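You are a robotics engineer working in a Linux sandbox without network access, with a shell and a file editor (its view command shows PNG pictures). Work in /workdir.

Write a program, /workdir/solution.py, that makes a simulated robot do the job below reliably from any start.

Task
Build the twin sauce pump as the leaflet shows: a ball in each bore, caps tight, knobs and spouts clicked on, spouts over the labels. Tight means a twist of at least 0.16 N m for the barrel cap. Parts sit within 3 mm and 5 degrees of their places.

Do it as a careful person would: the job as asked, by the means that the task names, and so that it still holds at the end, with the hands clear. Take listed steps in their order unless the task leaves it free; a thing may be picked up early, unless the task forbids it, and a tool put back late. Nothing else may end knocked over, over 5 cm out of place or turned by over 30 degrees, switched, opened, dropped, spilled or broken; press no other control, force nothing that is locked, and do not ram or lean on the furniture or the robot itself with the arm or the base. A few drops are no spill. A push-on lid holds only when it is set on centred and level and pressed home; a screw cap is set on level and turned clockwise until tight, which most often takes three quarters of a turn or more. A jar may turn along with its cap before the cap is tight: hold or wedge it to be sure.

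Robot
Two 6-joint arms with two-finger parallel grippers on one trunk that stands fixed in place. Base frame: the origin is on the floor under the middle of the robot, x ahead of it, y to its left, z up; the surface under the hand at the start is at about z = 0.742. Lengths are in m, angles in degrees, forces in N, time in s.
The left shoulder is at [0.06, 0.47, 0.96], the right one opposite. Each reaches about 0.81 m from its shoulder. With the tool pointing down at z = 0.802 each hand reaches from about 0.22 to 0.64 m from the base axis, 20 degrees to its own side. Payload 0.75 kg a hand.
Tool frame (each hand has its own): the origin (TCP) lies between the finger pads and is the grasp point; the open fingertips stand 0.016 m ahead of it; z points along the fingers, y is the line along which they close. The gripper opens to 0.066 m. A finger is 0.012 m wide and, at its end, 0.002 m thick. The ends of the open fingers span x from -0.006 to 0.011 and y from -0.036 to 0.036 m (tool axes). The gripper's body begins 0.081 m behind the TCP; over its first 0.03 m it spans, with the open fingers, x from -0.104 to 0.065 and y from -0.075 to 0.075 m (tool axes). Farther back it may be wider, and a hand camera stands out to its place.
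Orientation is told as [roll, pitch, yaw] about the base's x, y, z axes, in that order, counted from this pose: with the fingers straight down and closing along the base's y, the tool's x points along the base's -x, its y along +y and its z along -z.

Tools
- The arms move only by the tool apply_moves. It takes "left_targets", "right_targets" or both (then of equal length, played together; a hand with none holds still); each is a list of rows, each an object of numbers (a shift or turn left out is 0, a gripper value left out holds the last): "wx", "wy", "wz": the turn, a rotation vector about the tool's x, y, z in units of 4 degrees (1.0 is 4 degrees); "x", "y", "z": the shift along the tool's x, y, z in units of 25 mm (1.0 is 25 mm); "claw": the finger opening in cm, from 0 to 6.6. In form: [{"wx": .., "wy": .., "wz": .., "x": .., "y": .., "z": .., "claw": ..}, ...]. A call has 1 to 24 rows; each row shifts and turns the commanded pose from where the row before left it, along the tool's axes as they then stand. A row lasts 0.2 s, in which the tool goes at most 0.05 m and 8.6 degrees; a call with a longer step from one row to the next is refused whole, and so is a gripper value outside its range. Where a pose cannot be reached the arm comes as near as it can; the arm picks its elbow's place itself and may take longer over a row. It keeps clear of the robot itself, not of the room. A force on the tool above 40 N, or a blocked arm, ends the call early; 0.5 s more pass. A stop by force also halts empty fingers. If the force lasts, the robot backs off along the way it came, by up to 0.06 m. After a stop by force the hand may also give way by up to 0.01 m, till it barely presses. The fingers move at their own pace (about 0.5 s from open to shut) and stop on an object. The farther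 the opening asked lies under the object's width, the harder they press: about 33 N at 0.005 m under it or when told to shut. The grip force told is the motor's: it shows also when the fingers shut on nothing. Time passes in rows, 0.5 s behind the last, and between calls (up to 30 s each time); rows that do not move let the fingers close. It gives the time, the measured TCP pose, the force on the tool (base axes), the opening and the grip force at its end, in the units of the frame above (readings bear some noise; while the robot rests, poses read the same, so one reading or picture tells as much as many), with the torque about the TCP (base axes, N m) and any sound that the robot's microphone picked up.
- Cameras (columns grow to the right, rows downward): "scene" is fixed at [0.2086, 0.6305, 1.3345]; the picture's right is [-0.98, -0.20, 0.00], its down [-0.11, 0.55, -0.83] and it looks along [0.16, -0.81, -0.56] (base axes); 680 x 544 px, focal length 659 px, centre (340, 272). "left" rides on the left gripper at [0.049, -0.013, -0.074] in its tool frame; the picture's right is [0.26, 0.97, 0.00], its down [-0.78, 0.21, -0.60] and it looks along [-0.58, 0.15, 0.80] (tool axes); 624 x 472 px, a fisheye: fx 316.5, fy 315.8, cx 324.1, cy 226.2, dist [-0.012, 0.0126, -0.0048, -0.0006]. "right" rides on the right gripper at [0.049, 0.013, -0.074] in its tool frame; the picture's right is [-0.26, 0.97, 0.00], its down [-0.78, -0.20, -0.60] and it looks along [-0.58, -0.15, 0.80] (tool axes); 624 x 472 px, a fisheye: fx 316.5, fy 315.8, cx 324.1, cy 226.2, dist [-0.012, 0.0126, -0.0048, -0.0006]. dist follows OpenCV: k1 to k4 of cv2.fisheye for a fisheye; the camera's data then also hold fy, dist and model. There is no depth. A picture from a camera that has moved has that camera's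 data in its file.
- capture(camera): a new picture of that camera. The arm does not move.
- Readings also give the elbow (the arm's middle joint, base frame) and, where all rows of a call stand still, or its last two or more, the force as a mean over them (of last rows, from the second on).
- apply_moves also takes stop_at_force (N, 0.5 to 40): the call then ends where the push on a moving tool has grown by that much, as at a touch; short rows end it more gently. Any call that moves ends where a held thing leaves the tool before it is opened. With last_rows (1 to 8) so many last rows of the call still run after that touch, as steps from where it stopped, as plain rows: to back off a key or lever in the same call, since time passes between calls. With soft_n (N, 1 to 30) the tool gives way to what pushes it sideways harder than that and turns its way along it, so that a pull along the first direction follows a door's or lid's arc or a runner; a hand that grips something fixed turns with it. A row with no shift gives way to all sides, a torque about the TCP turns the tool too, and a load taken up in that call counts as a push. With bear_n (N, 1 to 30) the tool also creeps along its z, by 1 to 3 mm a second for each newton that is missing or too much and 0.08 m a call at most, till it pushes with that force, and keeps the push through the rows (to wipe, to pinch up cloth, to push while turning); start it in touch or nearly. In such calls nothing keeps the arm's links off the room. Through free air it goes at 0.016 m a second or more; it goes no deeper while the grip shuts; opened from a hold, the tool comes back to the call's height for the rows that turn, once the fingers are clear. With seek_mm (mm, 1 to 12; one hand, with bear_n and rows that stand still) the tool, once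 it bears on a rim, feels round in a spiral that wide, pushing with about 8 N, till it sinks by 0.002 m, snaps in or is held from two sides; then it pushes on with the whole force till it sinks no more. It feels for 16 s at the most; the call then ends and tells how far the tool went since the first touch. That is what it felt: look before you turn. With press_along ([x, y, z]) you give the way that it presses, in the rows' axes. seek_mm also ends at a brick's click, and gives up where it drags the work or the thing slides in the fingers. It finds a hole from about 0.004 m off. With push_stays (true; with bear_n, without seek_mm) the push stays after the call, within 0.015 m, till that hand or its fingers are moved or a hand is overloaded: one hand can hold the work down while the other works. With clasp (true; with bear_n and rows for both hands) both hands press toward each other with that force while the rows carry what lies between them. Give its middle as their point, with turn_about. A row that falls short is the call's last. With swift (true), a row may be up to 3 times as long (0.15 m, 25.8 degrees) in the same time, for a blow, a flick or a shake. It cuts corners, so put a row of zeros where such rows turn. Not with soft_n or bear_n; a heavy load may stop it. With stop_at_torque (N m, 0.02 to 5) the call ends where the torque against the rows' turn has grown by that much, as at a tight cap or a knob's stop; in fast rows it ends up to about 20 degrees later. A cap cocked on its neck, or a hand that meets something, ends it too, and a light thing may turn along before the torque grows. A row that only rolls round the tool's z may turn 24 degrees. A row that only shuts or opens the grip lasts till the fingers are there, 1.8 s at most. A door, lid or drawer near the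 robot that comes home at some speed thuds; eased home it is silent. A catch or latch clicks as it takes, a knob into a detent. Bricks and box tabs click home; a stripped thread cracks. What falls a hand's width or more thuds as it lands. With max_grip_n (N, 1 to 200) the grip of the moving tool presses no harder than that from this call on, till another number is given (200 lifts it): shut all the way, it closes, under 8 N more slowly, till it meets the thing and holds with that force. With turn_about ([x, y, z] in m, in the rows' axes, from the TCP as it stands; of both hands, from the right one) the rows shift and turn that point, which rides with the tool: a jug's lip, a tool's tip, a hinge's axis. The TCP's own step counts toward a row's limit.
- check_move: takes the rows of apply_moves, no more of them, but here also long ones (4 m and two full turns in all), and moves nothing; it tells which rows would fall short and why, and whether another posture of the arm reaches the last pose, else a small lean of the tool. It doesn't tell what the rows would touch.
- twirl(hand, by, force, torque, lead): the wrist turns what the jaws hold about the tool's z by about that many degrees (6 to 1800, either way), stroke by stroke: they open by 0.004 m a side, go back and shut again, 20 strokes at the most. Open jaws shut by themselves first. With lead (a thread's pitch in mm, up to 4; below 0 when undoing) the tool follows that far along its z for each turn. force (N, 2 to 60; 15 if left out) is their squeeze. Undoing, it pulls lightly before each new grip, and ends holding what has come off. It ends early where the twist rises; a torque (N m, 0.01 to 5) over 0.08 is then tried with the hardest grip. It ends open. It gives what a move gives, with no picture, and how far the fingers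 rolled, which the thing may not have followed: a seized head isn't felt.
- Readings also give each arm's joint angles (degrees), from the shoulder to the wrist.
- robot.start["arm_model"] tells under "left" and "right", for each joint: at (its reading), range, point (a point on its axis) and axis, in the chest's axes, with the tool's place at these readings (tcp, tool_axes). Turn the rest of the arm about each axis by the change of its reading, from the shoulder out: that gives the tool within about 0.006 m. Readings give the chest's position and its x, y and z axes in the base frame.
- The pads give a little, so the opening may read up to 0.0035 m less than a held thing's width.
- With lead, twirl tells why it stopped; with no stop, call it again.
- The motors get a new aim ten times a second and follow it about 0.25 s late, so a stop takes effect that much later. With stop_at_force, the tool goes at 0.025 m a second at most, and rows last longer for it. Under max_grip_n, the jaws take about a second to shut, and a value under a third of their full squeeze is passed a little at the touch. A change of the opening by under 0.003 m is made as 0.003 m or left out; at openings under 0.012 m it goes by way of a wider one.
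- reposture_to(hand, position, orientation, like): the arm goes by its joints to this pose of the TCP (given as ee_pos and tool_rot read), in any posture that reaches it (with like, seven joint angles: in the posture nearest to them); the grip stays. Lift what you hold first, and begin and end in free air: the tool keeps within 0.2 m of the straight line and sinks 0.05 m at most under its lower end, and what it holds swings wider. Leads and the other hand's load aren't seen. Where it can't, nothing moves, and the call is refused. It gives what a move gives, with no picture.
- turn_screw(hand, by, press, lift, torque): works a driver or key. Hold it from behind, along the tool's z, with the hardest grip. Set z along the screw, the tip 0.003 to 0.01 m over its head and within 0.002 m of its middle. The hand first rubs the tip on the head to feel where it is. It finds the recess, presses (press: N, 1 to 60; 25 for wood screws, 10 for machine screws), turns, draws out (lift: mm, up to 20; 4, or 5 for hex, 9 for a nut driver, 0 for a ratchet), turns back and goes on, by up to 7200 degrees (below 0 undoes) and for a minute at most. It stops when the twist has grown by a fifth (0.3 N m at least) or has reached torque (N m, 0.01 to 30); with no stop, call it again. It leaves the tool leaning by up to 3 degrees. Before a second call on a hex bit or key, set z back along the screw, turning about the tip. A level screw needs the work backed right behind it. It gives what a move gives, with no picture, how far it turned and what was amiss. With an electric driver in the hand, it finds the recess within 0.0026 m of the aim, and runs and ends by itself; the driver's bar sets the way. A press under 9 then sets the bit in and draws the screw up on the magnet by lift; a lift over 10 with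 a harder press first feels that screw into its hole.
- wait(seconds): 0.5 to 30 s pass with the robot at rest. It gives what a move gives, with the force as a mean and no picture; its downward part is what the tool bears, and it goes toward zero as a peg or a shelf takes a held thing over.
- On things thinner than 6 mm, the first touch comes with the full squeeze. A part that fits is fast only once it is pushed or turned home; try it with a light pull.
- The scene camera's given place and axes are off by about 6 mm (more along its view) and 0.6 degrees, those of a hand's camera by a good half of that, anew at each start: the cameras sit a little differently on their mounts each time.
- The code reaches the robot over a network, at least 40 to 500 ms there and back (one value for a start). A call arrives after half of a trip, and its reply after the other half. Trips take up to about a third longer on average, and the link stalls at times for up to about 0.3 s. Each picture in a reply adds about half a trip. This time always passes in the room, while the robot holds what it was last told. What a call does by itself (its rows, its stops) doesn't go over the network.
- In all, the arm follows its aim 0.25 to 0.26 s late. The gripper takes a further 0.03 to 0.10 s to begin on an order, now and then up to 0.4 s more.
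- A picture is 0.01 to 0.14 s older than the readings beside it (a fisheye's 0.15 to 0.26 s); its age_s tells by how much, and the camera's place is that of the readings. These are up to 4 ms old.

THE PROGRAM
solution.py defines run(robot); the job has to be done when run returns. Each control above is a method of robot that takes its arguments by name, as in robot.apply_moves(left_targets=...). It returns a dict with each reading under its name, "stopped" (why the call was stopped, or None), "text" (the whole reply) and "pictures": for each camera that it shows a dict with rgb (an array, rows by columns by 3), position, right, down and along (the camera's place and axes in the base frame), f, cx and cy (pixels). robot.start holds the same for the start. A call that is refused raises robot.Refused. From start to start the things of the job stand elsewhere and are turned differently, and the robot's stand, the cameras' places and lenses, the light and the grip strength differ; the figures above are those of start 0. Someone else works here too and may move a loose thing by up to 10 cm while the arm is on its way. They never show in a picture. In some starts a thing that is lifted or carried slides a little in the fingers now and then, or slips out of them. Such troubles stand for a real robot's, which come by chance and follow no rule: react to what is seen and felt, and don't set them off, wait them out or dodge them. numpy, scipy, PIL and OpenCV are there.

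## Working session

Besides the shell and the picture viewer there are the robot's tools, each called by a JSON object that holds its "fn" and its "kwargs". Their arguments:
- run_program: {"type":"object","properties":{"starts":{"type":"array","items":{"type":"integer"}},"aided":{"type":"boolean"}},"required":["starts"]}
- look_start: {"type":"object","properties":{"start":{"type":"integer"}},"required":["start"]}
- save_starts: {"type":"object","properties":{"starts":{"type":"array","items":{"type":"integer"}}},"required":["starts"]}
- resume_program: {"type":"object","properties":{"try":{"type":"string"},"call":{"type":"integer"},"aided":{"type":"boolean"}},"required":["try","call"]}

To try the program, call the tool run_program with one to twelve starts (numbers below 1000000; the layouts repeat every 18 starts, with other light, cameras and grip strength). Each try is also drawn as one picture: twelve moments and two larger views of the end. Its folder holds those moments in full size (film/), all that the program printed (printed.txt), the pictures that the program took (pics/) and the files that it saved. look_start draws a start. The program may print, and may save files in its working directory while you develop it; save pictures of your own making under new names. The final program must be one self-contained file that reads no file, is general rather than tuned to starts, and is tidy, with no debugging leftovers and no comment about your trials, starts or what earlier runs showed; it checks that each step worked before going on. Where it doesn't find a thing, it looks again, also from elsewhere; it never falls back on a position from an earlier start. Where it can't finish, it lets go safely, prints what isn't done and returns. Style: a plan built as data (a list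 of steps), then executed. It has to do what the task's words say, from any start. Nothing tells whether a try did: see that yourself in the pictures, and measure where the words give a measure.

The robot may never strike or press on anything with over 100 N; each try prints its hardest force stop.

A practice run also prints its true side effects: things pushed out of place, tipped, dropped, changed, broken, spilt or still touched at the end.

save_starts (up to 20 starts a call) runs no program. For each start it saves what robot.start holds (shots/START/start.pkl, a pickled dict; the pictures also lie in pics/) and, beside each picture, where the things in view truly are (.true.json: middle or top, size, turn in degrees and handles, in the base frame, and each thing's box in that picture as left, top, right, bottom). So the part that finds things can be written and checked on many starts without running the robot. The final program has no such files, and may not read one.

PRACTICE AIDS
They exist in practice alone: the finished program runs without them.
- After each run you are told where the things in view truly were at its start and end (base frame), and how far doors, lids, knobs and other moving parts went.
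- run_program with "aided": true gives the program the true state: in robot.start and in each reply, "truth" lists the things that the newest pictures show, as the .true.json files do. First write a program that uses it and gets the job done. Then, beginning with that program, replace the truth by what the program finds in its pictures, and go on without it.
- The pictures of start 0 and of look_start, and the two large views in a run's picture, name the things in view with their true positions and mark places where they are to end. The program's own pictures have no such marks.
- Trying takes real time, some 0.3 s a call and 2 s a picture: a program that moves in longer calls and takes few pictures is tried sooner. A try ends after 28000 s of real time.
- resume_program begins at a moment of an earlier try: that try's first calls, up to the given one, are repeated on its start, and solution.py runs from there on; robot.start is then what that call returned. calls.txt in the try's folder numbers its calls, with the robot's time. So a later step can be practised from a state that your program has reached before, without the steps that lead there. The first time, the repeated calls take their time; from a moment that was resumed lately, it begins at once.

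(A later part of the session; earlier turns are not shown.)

View /workdir/tmp/a.png

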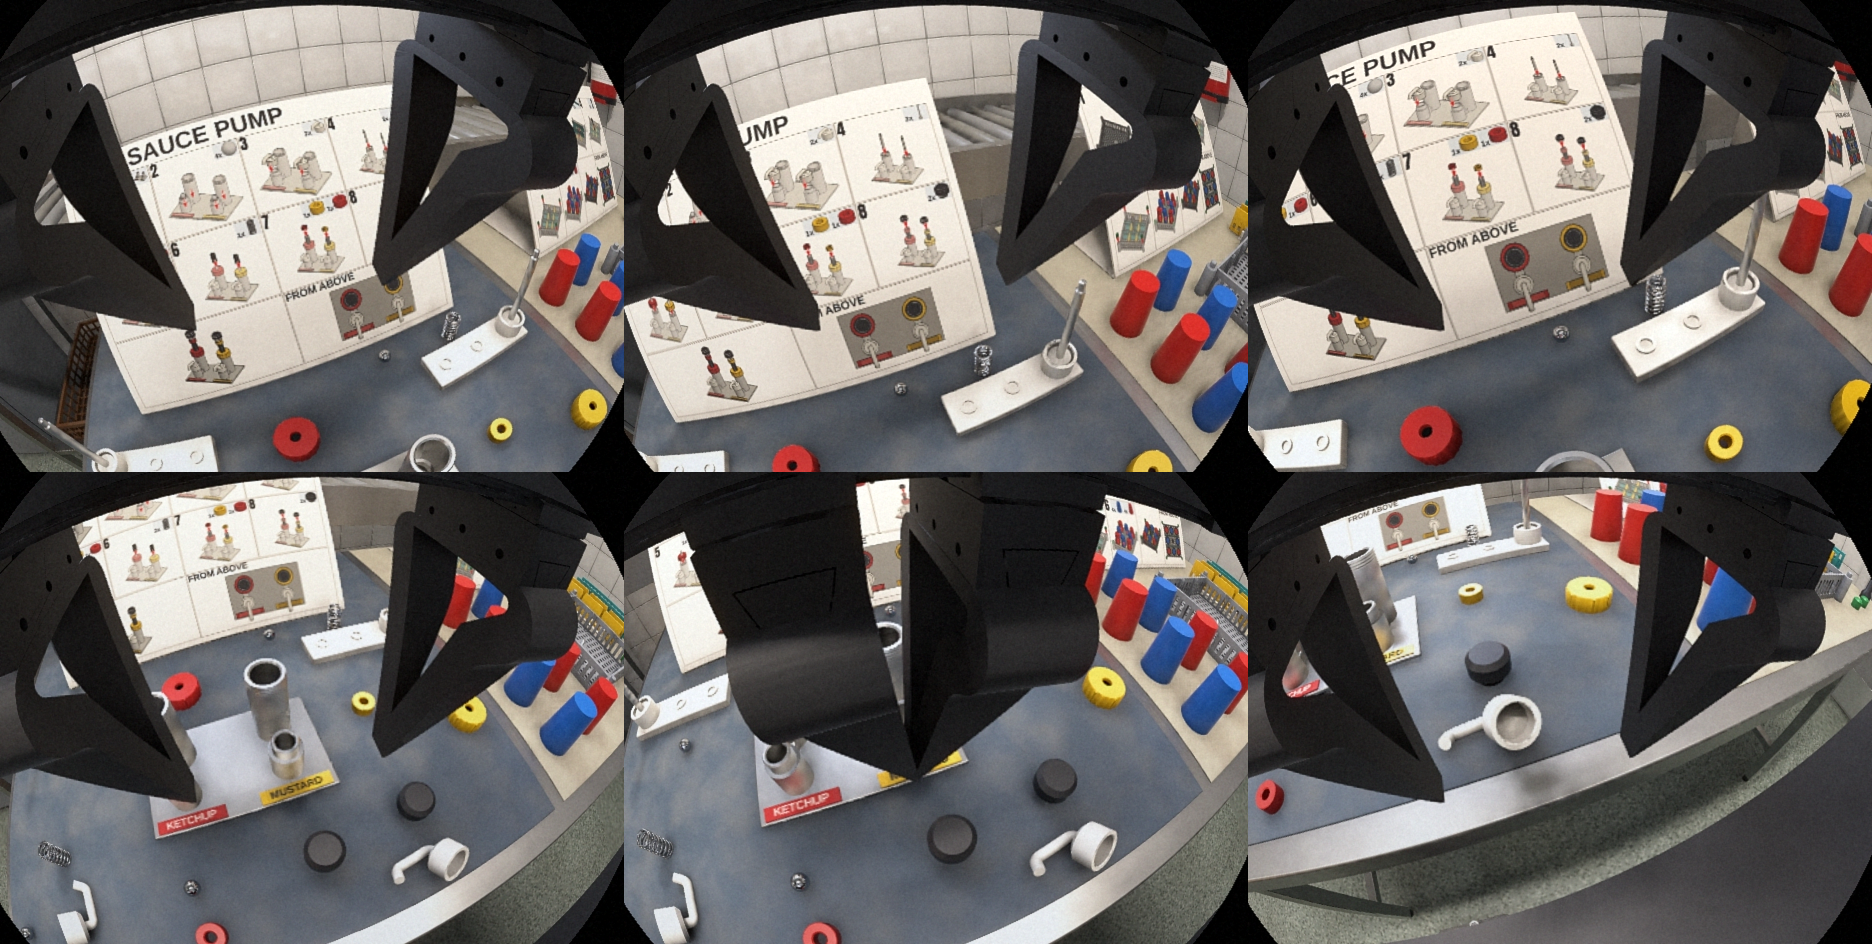

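```bash
cd /workdir; mkdir -p dev; cat > dev/base.py <<'EOF'
import numpy as np, pickle, cv2
from scipy.spatial.transform import Rotation as Rot
R0=np.diag([-1.,1,-1])
def RR(rpy): return Rot.from_euler('xyz',rpy,degrees=True).as_matrix()@R0
def rotv(v): return Rot.from_rotvec(v).as_matrix()
SH={'left':np.array([0.06,0.47,0.96]),'right':np.array([0.06,-0.47,0.96])}
class Dev:
    def __init__(s,robot):
        s.r=robot; st=robot.start; s.last=st; s.log=[]
        s.cmd={h:(np.array(st[h+'_ee_pos']),RR(st[h+'_tool_rot'])) for h in('left','right')}
    def pose(s,h): return np.array(s.last[h+'_ee_pos']),RR(s.last[h+'_tool_rot'])
    def rec(s,kind,h,r,**kw):
        d={k:v for k,v in r.items()}
        d.update(kind=kind,hand=h,cmd={k:(v[0].copy(),v[1].copy()) for k,v in s.cmd.items()},**kw)
        s.log.append(d)
    def go(s,h,p,R,claw=None,step=0.03,ang=7,pad=0,**kw):
        p0,Ra=s.cmd[h]; p=np.array(p,float)
        if np.shape(R)==(3,): R=RR(R)
        rv=Rot.from_matrix(Ra.T@R).as_rotvec()
        n=int(max(np.linalg.norm(p-p0)/step,np.degrees(np.linalg.norm(rv))/ang))+1
        rows=[];Rc=Ra
        for i in range(n):
            d=Rc.T@(p-p0)/n/0.025; w=np.degrees(rv)/n/4
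            rows.append(dict(x=d[0],y=d[1],z=d[2],wx=w[0],wy=w[1],wz=w[2]))
            if claw is not None: rows[-1]['claw']=claw
            Rc=Rc@rotv(rv/n)
        rows+=[dict(x=0.0)]*pad
        for i in range(0,len(rows),24):
            r=s.r.apply_moves(**{h+'_targets':rows[i:i+24]},**kw)
            if 'out of reach' in r['text'] or r['stopped']: print('!!',h,p,r['stopped'],[l for l in r['text'].split('\n') if 'reach' in l])
        s.cmd[h]=(p,R); s.last=r; s.rec('move',h,r)
        return r
    def cap(s,cam,tag=''):
        r=s.r.capture(camera=cam); s.rec('cap',cam,r,tag=tag,state={k:v for k,v in s.last.items() if k!='pictures'}); return r
    def save(s): pickle.dump(dict(start=s.r.start,log=s.log),open('log.pkl','wb'))
def outward(h,p,tilt,yaw=None,roll=0):
    d=np.array(p)-SH[h]; az=np.degrees(np.arctan2(d[1],d[0]))
    return RR([0,-tilt,az if yaw is None else yaw])@rotv([0,0,np.radians(roll)])
def reach(h,p,R): return np.linalg.norm(np.array(p)-0.2*R[:,2]-SH[h])
EOF
cat > dev/e1.py <<'EOF'
def run(robot):
    d=Dev(robot)
    def shot(h,p,R,tag=''):
        if np.shape(R)==(3,): R=RR(R)
        if reach(h,p,R)>0.595: print('skip',p,reach(h,p,R)); return
        d.go(h,p,R,pad=2); d.cap(h,tag)
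    d.go('left',[0.30,0.33,1.0],[0,0,0])
    d.go('right',[0.42,-0.2,1.0],[0,-20,10])
    # leaflet
    shot('right',[0.60,-0.17,1.0],[0,-45,15],'leaf')
    shot('right',[0.68,-0.19,0.95],[0,-35,15],'leaf')
    shot('right',[0.67,-0.10,0.96],[0,-45,25],'leaf')
    shot('right',[0.64,-0.03,0.96],[0,-50,35],'leaf')
    shot('right',[0.62,-0.06,0.88],[0,-40,35],'leaf')
    shot('right',[0.62,-0.16,0.86],[0,-25,15],'leaf')
    # pump
    shot('right',[0.45,-0.15,0.9],[0,0,0],'pump')
    for p,r in [([0.45,-0.13,0.86],[0,0,0]),([0.44,-0.09,0.86],[0,0,0]),([0.46,-0.11,0.86],[0,0,50]),([0.47,-0.12,0.86],[0,0,95]),([0.46,-0.11,0.88],[0,25,50]),
                ([0.42,-0.13,0.86],[0,-30,30]),([0.39,-0.11,0.82],[0,-30,0]),([0.42,-0.10,0.88],[0,0,-40])]:
        shot('right',p,r,'pump')
    # spout at (0.293,-0.215)
    d.go('right',[0.30,-0.22,0.9],[0,0,0])
    for yaw in [-80,-40,0,40,80,120,160]:
        shot('right',[0.293,-0.215,0.81],[0,0,yaw],'spout')
    for yaw in [120,60,0,-60]:
        shot('right',[0.293,-0.215,0.82],[0,25,yaw],'spout')
    d.go('right',[0.35,-0.22,0.92],[0,0,0])
    shot('right',[0.54,-0.32,0.93],[0,0,0],'pl')
    shot('right',[0.53,-0.30,0.86],[0,-40,0],'pl')
    shot('right',[0.53,-0.30,0.82],[0,-20,0],'pl')
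    d.go('right',[0.35,-0.3,1.0],[0,0,0])
    d.cap('scene')
    d.save()
EOF
cat dev/base.py dev/e1.py > solution.py
```

```text
(no output)
```

{"fn": "run_program", "kwargs": {"starts": [0], "aided": true}}

```text
start 0: the program ran to its end; ended at 80 s after 62 calls; force stops 0; side effects: none; picture: runs/004_start0/film.png
truly, at the start (base frame, m): valve ball middle [0.321, 0.178, 0.749], turned -19.0 degrees; valve ball middle [0.617, -0.178, 0.749], turned 89.0 degrees; plunger middle [0.57, 0.155, 0.815], turned 90.0 degrees; return spring middle [0.398, 0.113, 0.76], turned 58.0 degrees; portion collar middle [0.298, -0.031, 0.748], turned 19.0 degrees; valve ball middle [0.508, 0.088, 0.749], turned 154.0 degrees; valve ball middle [0.343, -0.026, 0.749], turned 22.0 degrees; plunger middle [0.57, -0.335, 0.815], turned 90.0 degrees; return spring middle [0.609, -0.267, 0.76], turned 130.0 degrees; portion collar middle [0.47, -0.239, 0.748], turned 120.0 degrees; barrel cap middle [0.561, -0.053, 0.75], turned 80.0 degrees; plunger knob middle [0.338, -0.14, 0.754], turned -64.0 degrees; spout middle [0.339, 0.094, 0.754], turned -85.0 degrees; barrel cap middle [0.415, -0.348, 0.75], turned -5.0 degrees; plunger knob middle [0.348, -0.232, 0.754], turned 13.0 degrees; spout middle [0.293, -0.215, 0.754], turned 5.0 degrees
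truly, at the end (base frame, m): valve ball middle [0.321, 0.178, 0.749], turned -19.0 degrees; valve ball middle [0.617, -0.178, 0.749], turned 89.0 degrees; plunger middle [0.57, 0.155, 0.815], turned 90.0 degrees; return spring middle [0.398, 0.113, 0.76], turned 58.0 degrees; portion collar middle [0.298, -0.031, 0.748], turned 19.0 degrees; valve ball middle [0.508, 0.088, 0.749], turned 154.0 degrees; valve ball middle [0.343, -0.026, 0.749], turned 22.0 degrees; plunger middle [0.57, -0.335, 0.815], turned 90.0 degrees; return spring middle [0.609, -0.267, 0.76], turned 130.0 degrees; portion collar middle [0.47, -0.239, 0.748], turned 120.0 degrees; barrel cap middle [0.561, -0.053, 0.75], turned 80.0 degrees; plunger knob middle [0.338, -0.14, 0.754], turned -64.0 degrees; spout middle [0.339, 0.094, 0.754], turned -85.0 degrees; barrel cap middle [0.415, -0.348, 0.75], turned -5.0 degrees; plunger knob middle [0.348, -0.232, 0.754], turned 13.0 degrees; spout middle [0.293, -0.215, 0.754], turned 5.0 degrees
skip [0.46, -0.11, 0.88] 0.6301443845643266
```

```bash
cd /workdir; ls runs/004_start0; cat > dev/ut.py <<'EOF'
import pickle,numpy as np,cv2
def load(run):
    return pickle.load(open(f'/workdir/runs/{run}/log.pkl','rb'))
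def caps(L,tag=None):
    return [e for e in L['log'] if e['kind']=='cap' and (tag is None or e['tag']==tag)]
def img(e): return e['pictures'][e['hand']]['rgb'][:,:,::-1].copy()
def sheet(ims,cols,path,scale=1,flip=False,labels=None):
    out=[]
    for i,im in enumerate(ims):
        im=np.ascontiguousarray(im[::-1,::-1] if flip else im)
        if scale!=1: im=cv2.resize(im,None,fx=scale,fy=scale,interpolation=cv2.INTER_CUBIC if scale>1 else cv2.INTER_AREA)
        im=im.copy(); cv2.putText(im,str(i if labels is None else labels[i]),(5,18),0,0.55,(0,255,0),2); out.append(im)
    H=max(o.shape[0] for o in out); W=max(o.shape[1] for o in out)
    out=[cv2.copyMakeBorder(o,0,H-o.shape[0],0,W-o.shape[1],cv2.BORDER_CONSTANT) for o in out]
    while len(out)%cols: out.append(out[0]*0)
    cv2.imwrite(path,np.vstack([np.hstack(out[i:i+cols]) for i in range(0,len(out),cols)]))
EOF
cd dev; python3 -c "
from ut import *
L=load('004_start0')
sheet([img(e) for e in caps(L,'leaf')],3,'../tmp/a.png',flip=True)
sheet([img(e) for e in caps(L,'pump')],3,'../tmp/b.png',flip=True)
"
```

```text
calls.txt
film
film.png
log.pkl
pics
printed.txt
solution.py
```

View /workdir/tmp/a.png

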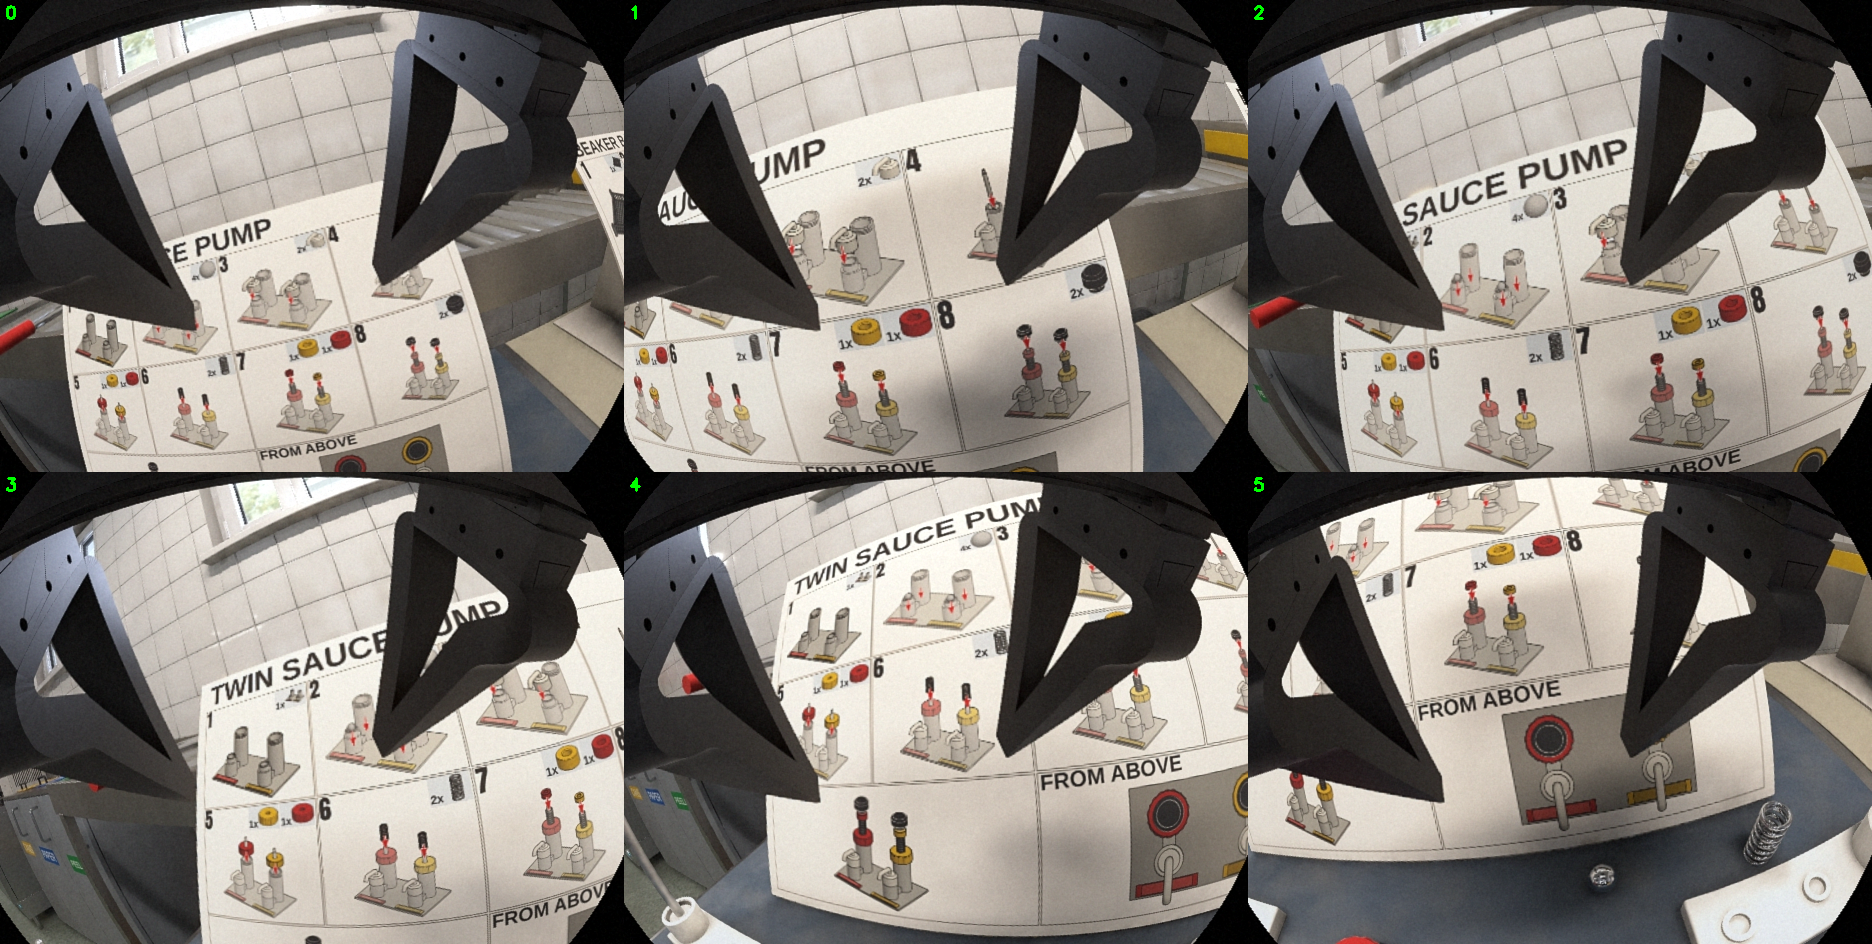

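View /workdir/tmp/b.png

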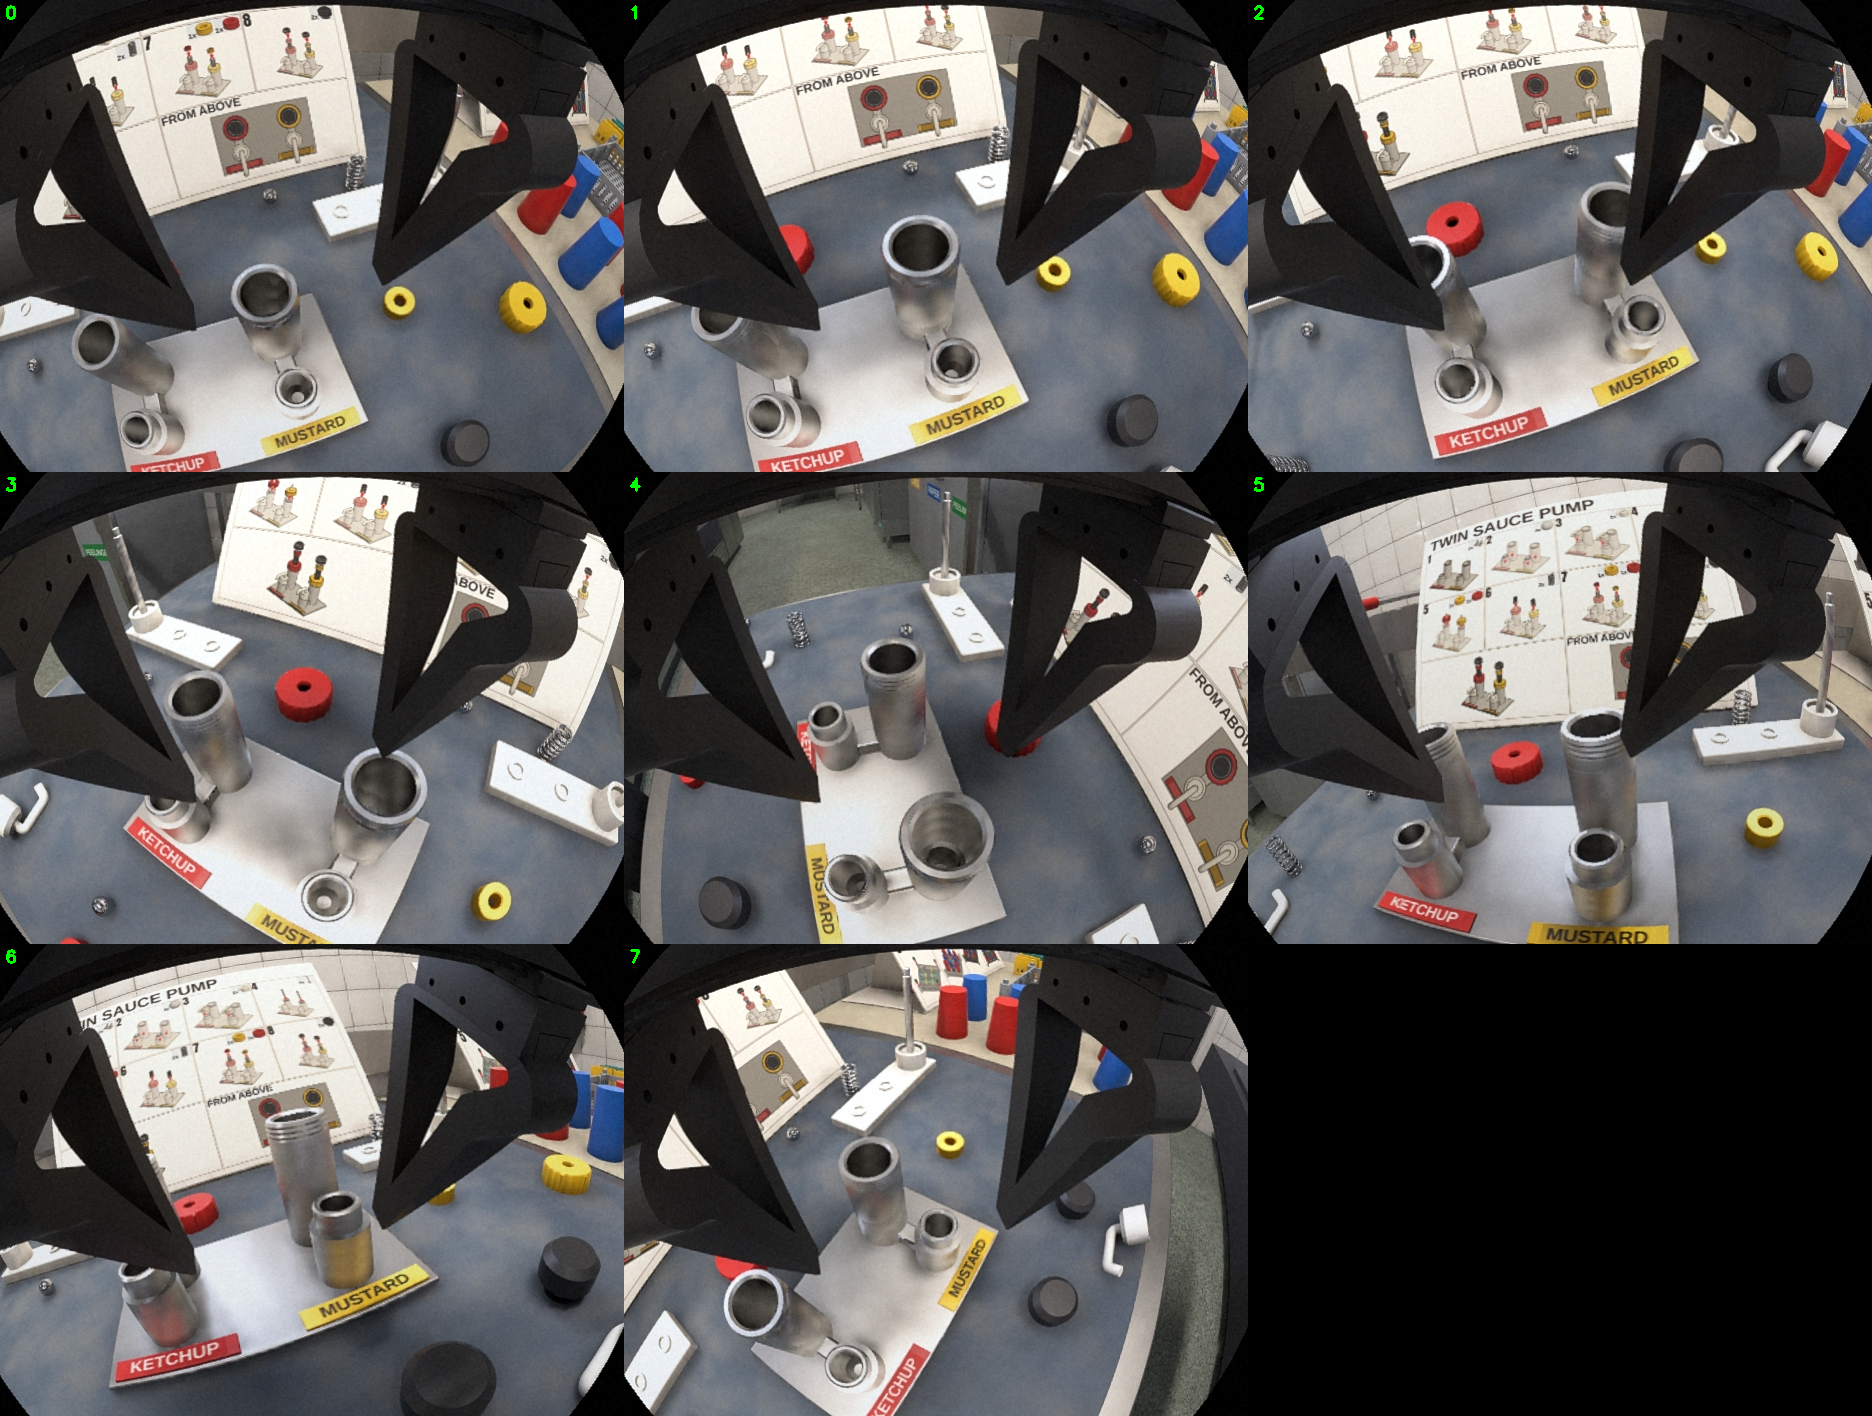

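```bash
cd /workdir/dev; python3 -c "
from ut import *
L=load('004_start0')
sheet([img(e)[60:330,150:480] for e in caps(L,'spout')],4,'../tmp/a.png',flip=True,scale=1.4)
sheet([img(e) for e in caps(L,'pl')],3,'../tmp/b.png',flip=True)
"
```

```text
(no output)
```

View /workdir/tmp/a.png

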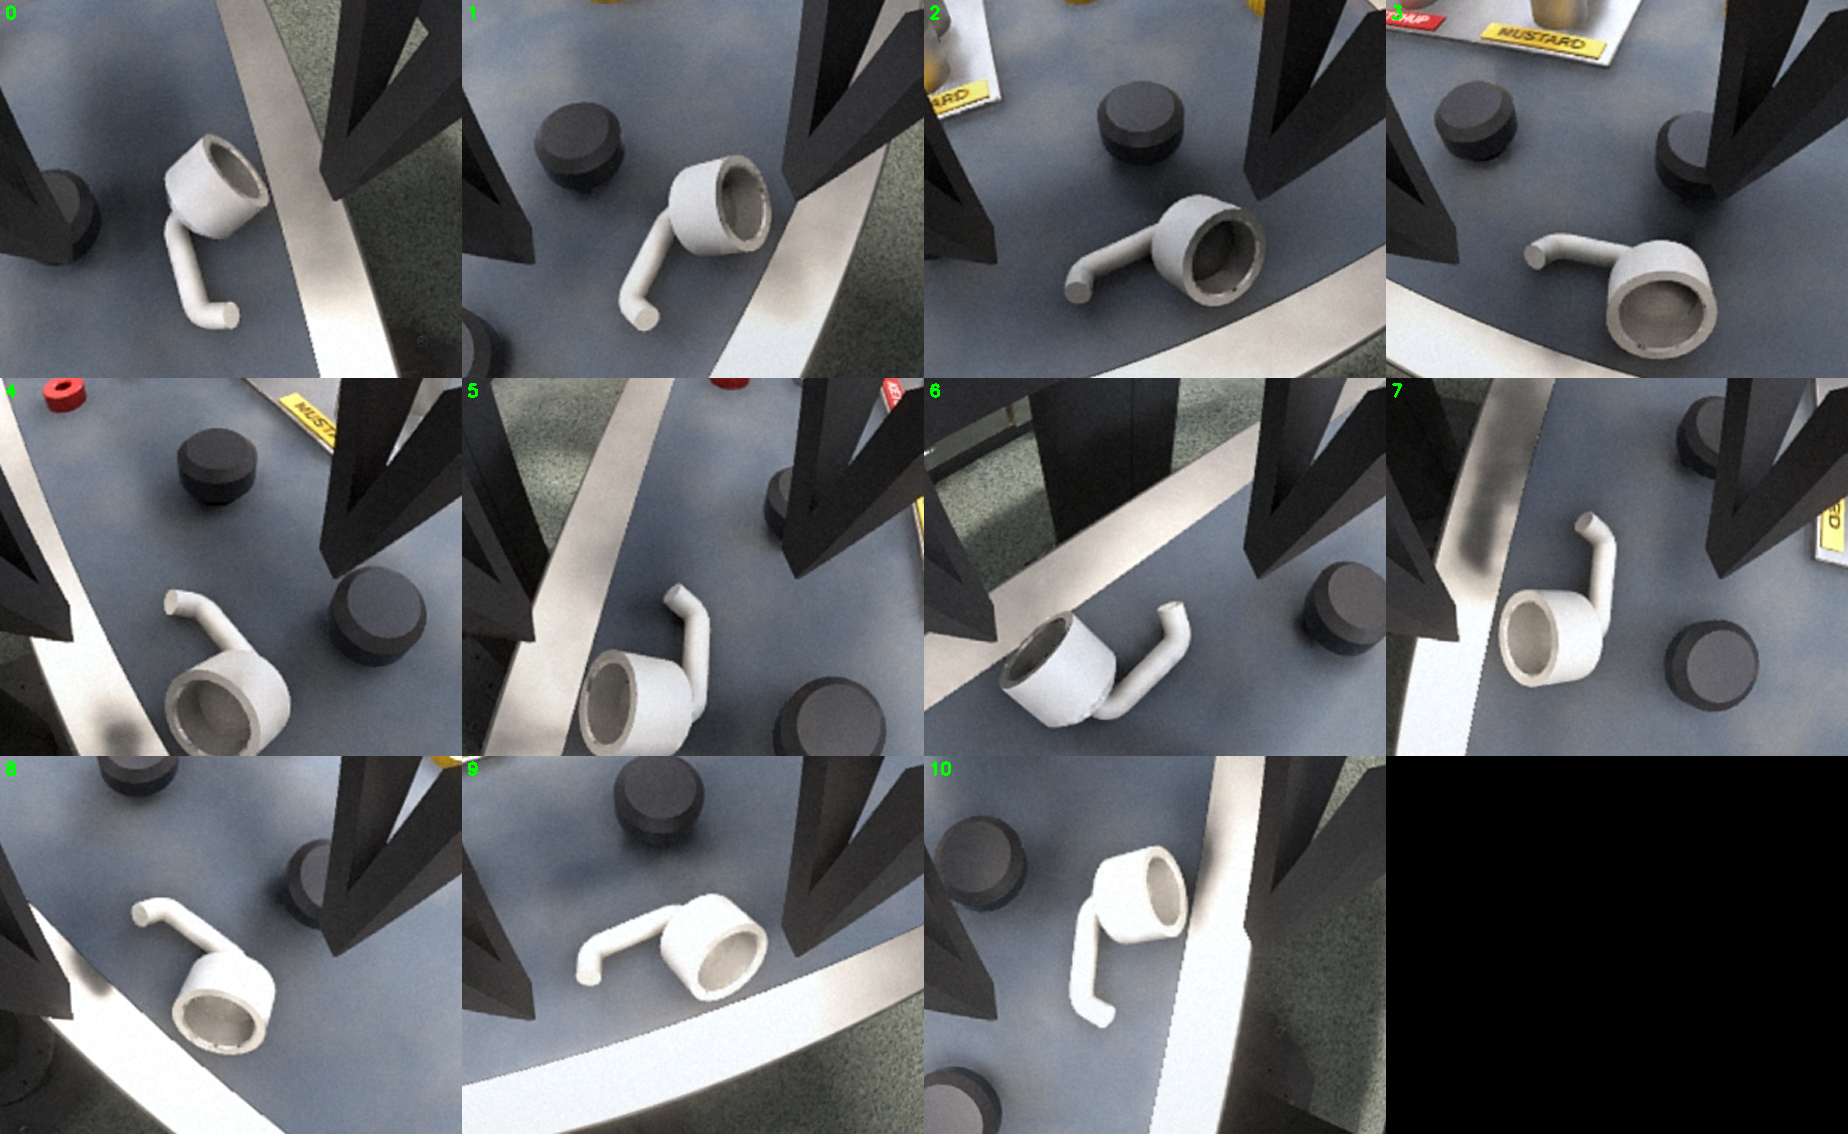

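View /workdir/tmp/b.png

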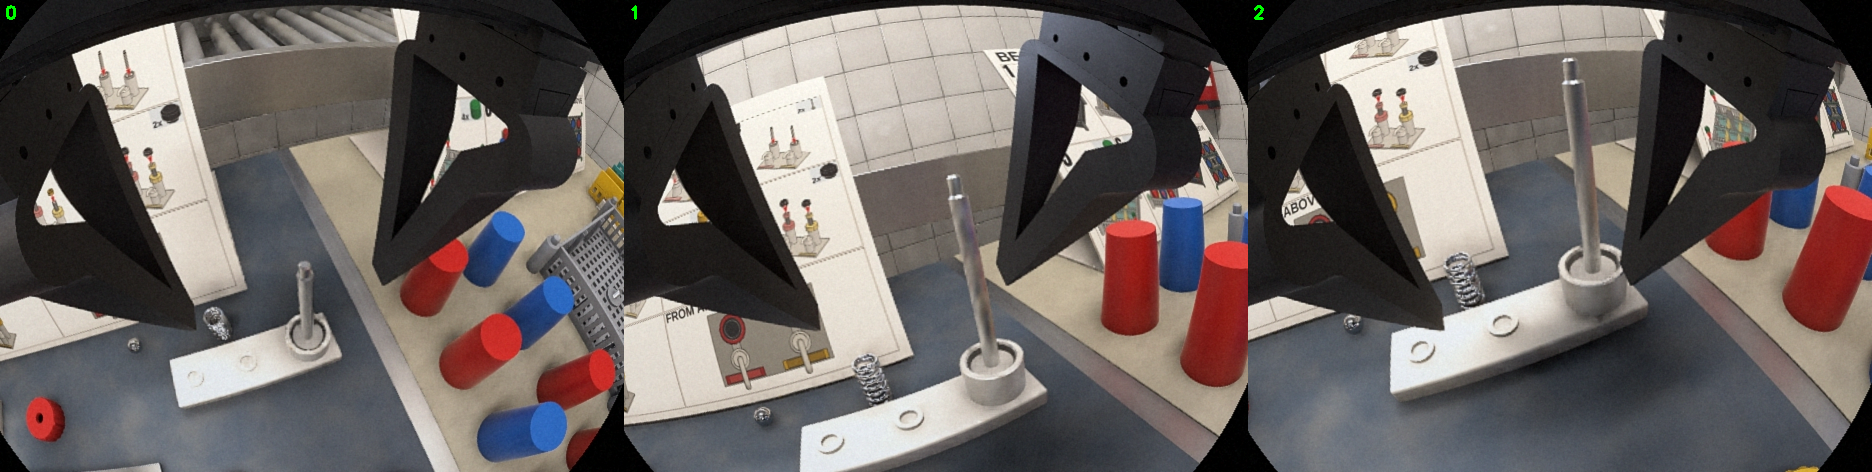

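```bash
cd /workdir/dev; cat >> ut.py <<'EOF'
from scipy.spatial.transform import Rotation as Rot
class Cam:
    def __init__(s,pic,p=None,R=None):
        s.pic=pic; s.p=np.array(pic['position'],float) if p is None else p
        if R is None:
            R=np.stack([pic['right'],pic['down'],pic['along']],1); u,_,vt=np.linalg.svd(R); R=u@vt
        s.R=R; s.f=np.array([pic['f'],pic.get('fy',pic['f'])]); s.c=np.array([pic['cx'],pic['cy']]); s.k=pic.get('dist')
    def moved(s,x):
        return Cam(s.pic,s.p+x[:3],Rot.from_rotvec(x[3:6]).as_matrix()@s.R)
    def proj(s,P):
        q=(np.asarray(P,float)-s.p)@s.R
        if s.k is None: return q[...,:2]/q[...,2:]*s.f+s.c
        r=np.hypot(q[...,0],q[...,1])+1e-12; t=np.arctan2(r,q[...,2]); t2=t*t;k=s.k
        td=t*(1+t2*(k[0]+t2*(k[1]+t2*(k[2]+t2*k[3]))))
        return q[...,:2]*(td/r)[...,None]*s.f+s.c
    def ray(s,uv):
        m=(np.asarray(uv,float)-s.c)/s.f
        if s.k is None: q=np.concatenate([m,np.ones_like(m[...,:1])],-1)
        else:
            td=np.linalg.norm(m,axis=-1)+1e-12; t=td.copy();k=s.k
            for _ in range(6):
                t2=t*t; t=td/(1+t2*(k[0]+t2*(k[1]+t2*(k[2]+t2*k[3]))))
            q=np.concatenate([m*(np.sin(t)/td)[...,None],np.cos(t)[...,None]],-1)
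        d=q@s.R.T; return d/np.linalg.norm(d,axis=-1,keepdims=True)
    def onz(s,uv,z):
        d=s.ray(uv); return s.p+d*((z-s.p[2])/d[...,2])[...,None]
def top(cam,z,xr,yr,res=0.001):
    xs=np.arange(xr[1],xr[0],-res); ys=np.arange(yr[1],yr[0],-res)
    X,Y=np.meshgrid(xs,ys,indexing='ij'); uv=cam.proj(np.stack([X,Y,X*0+z],-1)).astype(np.float32)
    return cv2.remap(cam.pic['rgb'][:,:,::-1].copy(),uv[...,0],uv[...,1],cv2.INTER_CUBIC)
def cam(e): return Cam(e['pictures'][e['hand']])
def grid(im,xr,yr,res,step):
    for x in np.arange(np.ceil(xr[0]/step)*step,xr[1],step):
        r=int(round((xr[1]-x)/res)); cv2.line(im,(0,r),(8,r),(0,255,0),1); cv2.putText(im,'%.2f'%x,(10,r+4),0,0.35,(0,255,0),1)
    for y in np.arange(np.ceil(yr[0]/step)*step,yr[1],step):
        c=int(round((yr[1]-y)/res)); cv2.line(im,(c,im.shape[0]-8),(c,im.shape[0]),(0,255,0),1); cv2.putText(im,'%.2f'%y,(c-14,im.shape[0]-10),0,0.35,(0,255,0),1)
    return im
EOF
python3 -c "
from ut import *
import json
ims=[]
for s in range(18):
    d=pickle.load(open(f'../shots/{s}/start.pkl','rb'))
    th=[t for c in ['scene','left','right'] for t in json.load(open(f'../shots/{s}/pics/000_{c}.true.json'))['things'] if t['name']=='plunger']
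    pl=np.array(sorted({tuple(t['centre']) for t in th})); m=pl.mean(0)
    xr=(m[0]-0.39,m[0]+0.2); yr=(m[1]-0.36,m[1]+0.36)
    im=top(Cam(d['pictures']['scene']),0.744,xr,yr,0.0016)
    for p in pl: cv2.circle(im,(int((yr[1]-p[1])/0.0016),int((xr[1]-p[0])/0.0016)),3,(255,0,255),1)
    cv2.drawMarker(im,(int(0.36/0.0016),int(0.3/0.0016)),(255,0,255))
    ims.append(im)
sheet([ims[i] for i in [0,1,2,3,7,8,9,10,11,12,14,16]],4,'../tmp/a.png',labels=[0,1,2,3,7,8,9,10,11,12,14,16])
"
```

```text
(no output)
```

View /workdir/tmp/a.png

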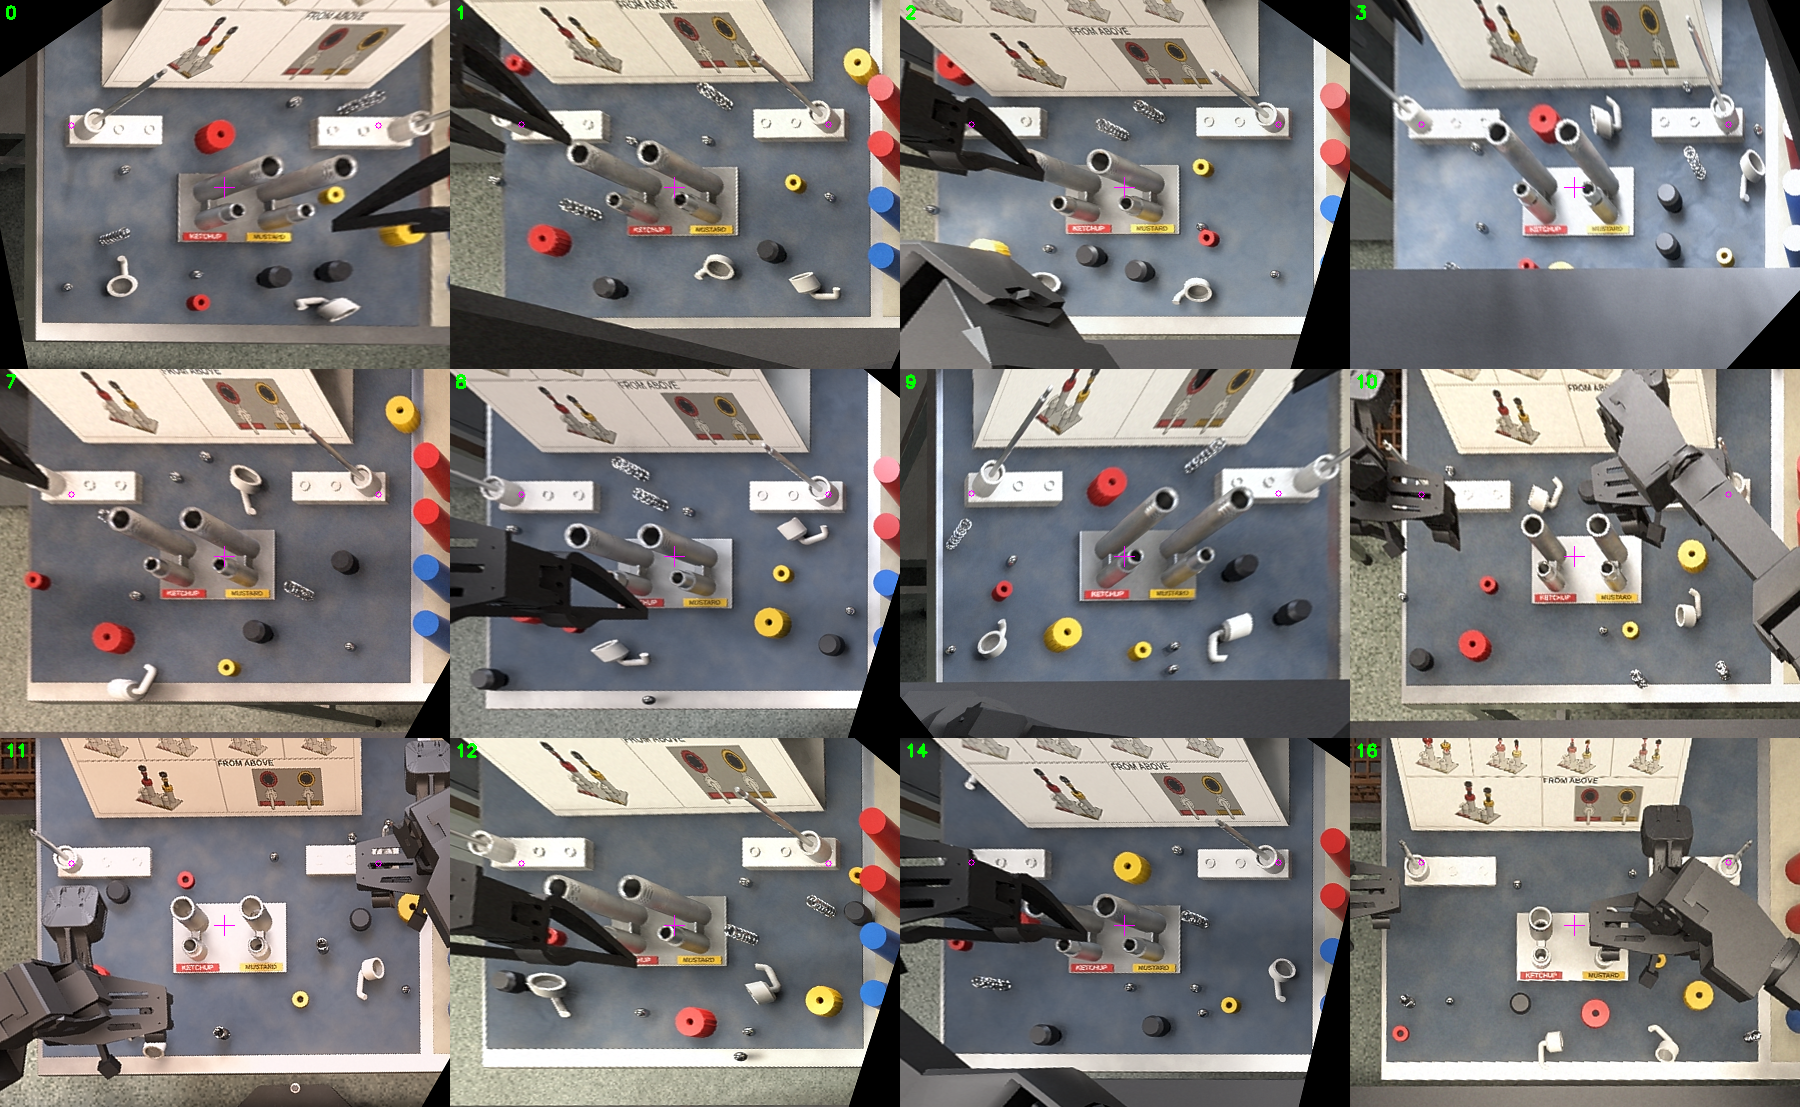

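```bash
cd /workdir/dev; python3 -c "
from ut import *
ims=[]
for s in [0,1,2,3,5,7,11,16]:
    d=pickle.load(open(f'../shots/{s}/start.pkl','rb'))
    for h in ['right']:
        im=d['pictures'][h]['rgb'][:,:,::-1].copy()
        p=np.array(d[h+'_ee_pos']); R=Rot.from_euler('xyz',d[h+'_tool_rot'],degrees=True).as_matrix()@np.diag([-1.,1,-1])
        c=Cam(d['pictures'][h])
        print(s,h,np.round(R.T@(c.p-p),4),np.round(R.T@c.R,3).T.ravel())
        im=(255*(im/255.)**0.6).astype(np.uint8)
        for y in (-0.033,0.033):
            for x in (-0.006,0.006):
                for z in (0.016,0):
                    u=c.proj(p+R@[x,y,z]); cv2.circle(im,tuple(np.round(u).astype(int)),1,(0,0,255),-1)
        ims.append(im)
sheet(ims,4,'../tmp/a.png',scale=0.8)
"
```

```text
0 right [ 0.0484  0.0128 -0.073 ] [-0.255  0.967  0.001 -0.776 -0.205 -0.596 -0.577 -0.153  0.803]
1 right [ 0.0482  0.0128 -0.0728] [-0.255  0.967 -0.001 -0.776 -0.205 -0.597 -0.577 -0.151  0.802]
2 right [ 0.0484  0.0129 -0.0727] [-0.255  0.967  0.    -0.777 -0.205 -0.595 -0.575 -0.152  0.804]
3 right [ 0.0487  0.0132 -0.073 ] [-0.254  0.967 -0.    -0.775 -0.204 -0.598 -0.578 -0.152  0.802]
5 right [ 0.0489  0.013  -0.0733] [-0.254  0.967 -0.001 -0.775 -0.205 -0.598 -0.579 -0.151  0.801]
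7 right [ 0.0485  0.0127 -0.0732] [-0.255  0.967  0.002 -0.776 -0.204 -0.597 -0.577 -0.154  0.802]
11 right [ 0.0487  0.0128 -0.0728] [-0.256  0.967  0.    -0.777 -0.205 -0.595 -0.575 -0.152  0.804]
16 right [ 0.0486  0.0128 -0.073 ] [-0.255  0.967  0.    -0.775 -0.205 -0.598 -0.578 -0.153  0.802]
```

View /workdir/tmp/a.png

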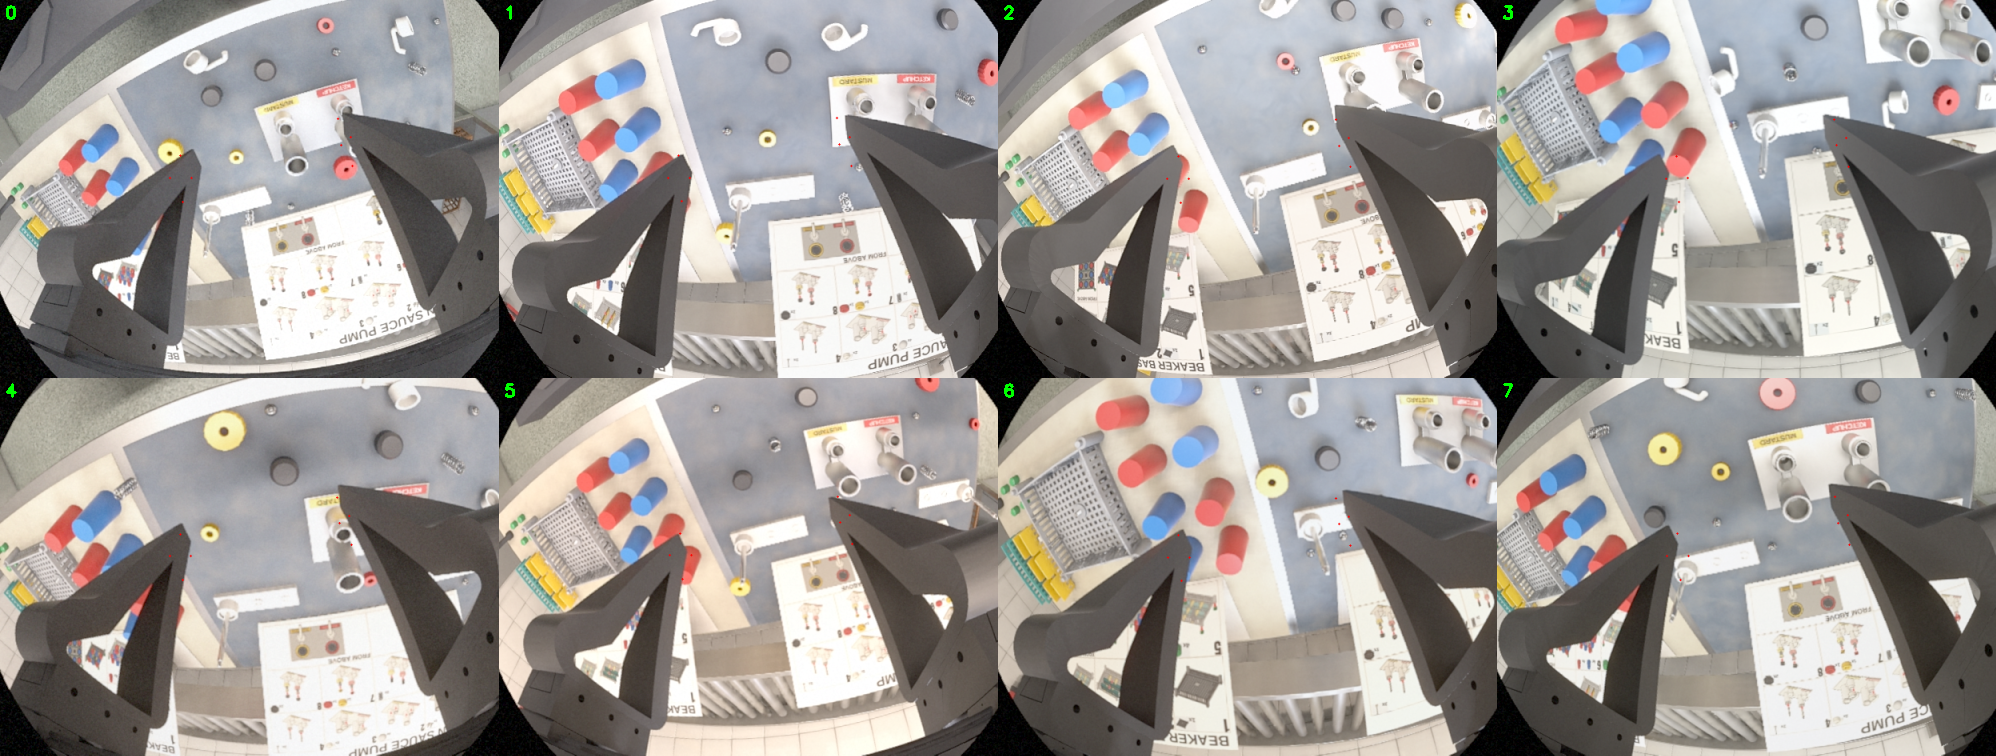

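```bash
cd /workdir/dev; python3 -c "
from ut import *
ims=[]
for s in range(18):
    d=pickle.load(open(f'../shots/{s}/start.pkl','rb'))
    if s<4: print(s,[(d['pictures'][h]['f'],d['pictures'][h]['cx'],d['pictures'][h]['cy'],d['pictures'][h]['dist']) for h in ('left','right')])
for s in [0,3,11,16]:
    d=pickle.load(open(f'../shots/{s}/start.pkl','rb'))
    im=d['pictures']['right']['rgb'][:,:,::-1].copy()
    ims.append((255*(im/255.)**0.45).astype(np.uint8))
sheet(ims,2,'../tmp/a.png',scale=1.3)
"
```

```text
0 [(316.5, 324.1, 226.2, array([-0.012 ,  0.0126, -0.0048, -0.0006])), (316.5, 324.1, 226.2, array([-0.012 ,  0.0126, -0.0048, -0.0006]))]
1 [(316.5, 324.1, 226.2, array([-0.012 ,  0.0126, -0.0048, -0.0006])), (316.5, 324.1, 226.2, array([-0.012 ,  0.0126, -0.0048, -0.0006]))]
2 [(316.5, 324.1, 226.2, array([-0.012 ,  0.0126, -0.0048, -0.0006])), (316.5, 324.1, 226.2, array([-0.012 ,  0.0126, -0.0048, -0.0006]))]
3 [(316.5, 324.1, 226.2, array([-0.012 ,  0.0126, -0.0048, -0.0006])), (316.5, 324.1, 226.2, array([-0.012 ,  0.0126, -0.0048, -0.0006]))]
```

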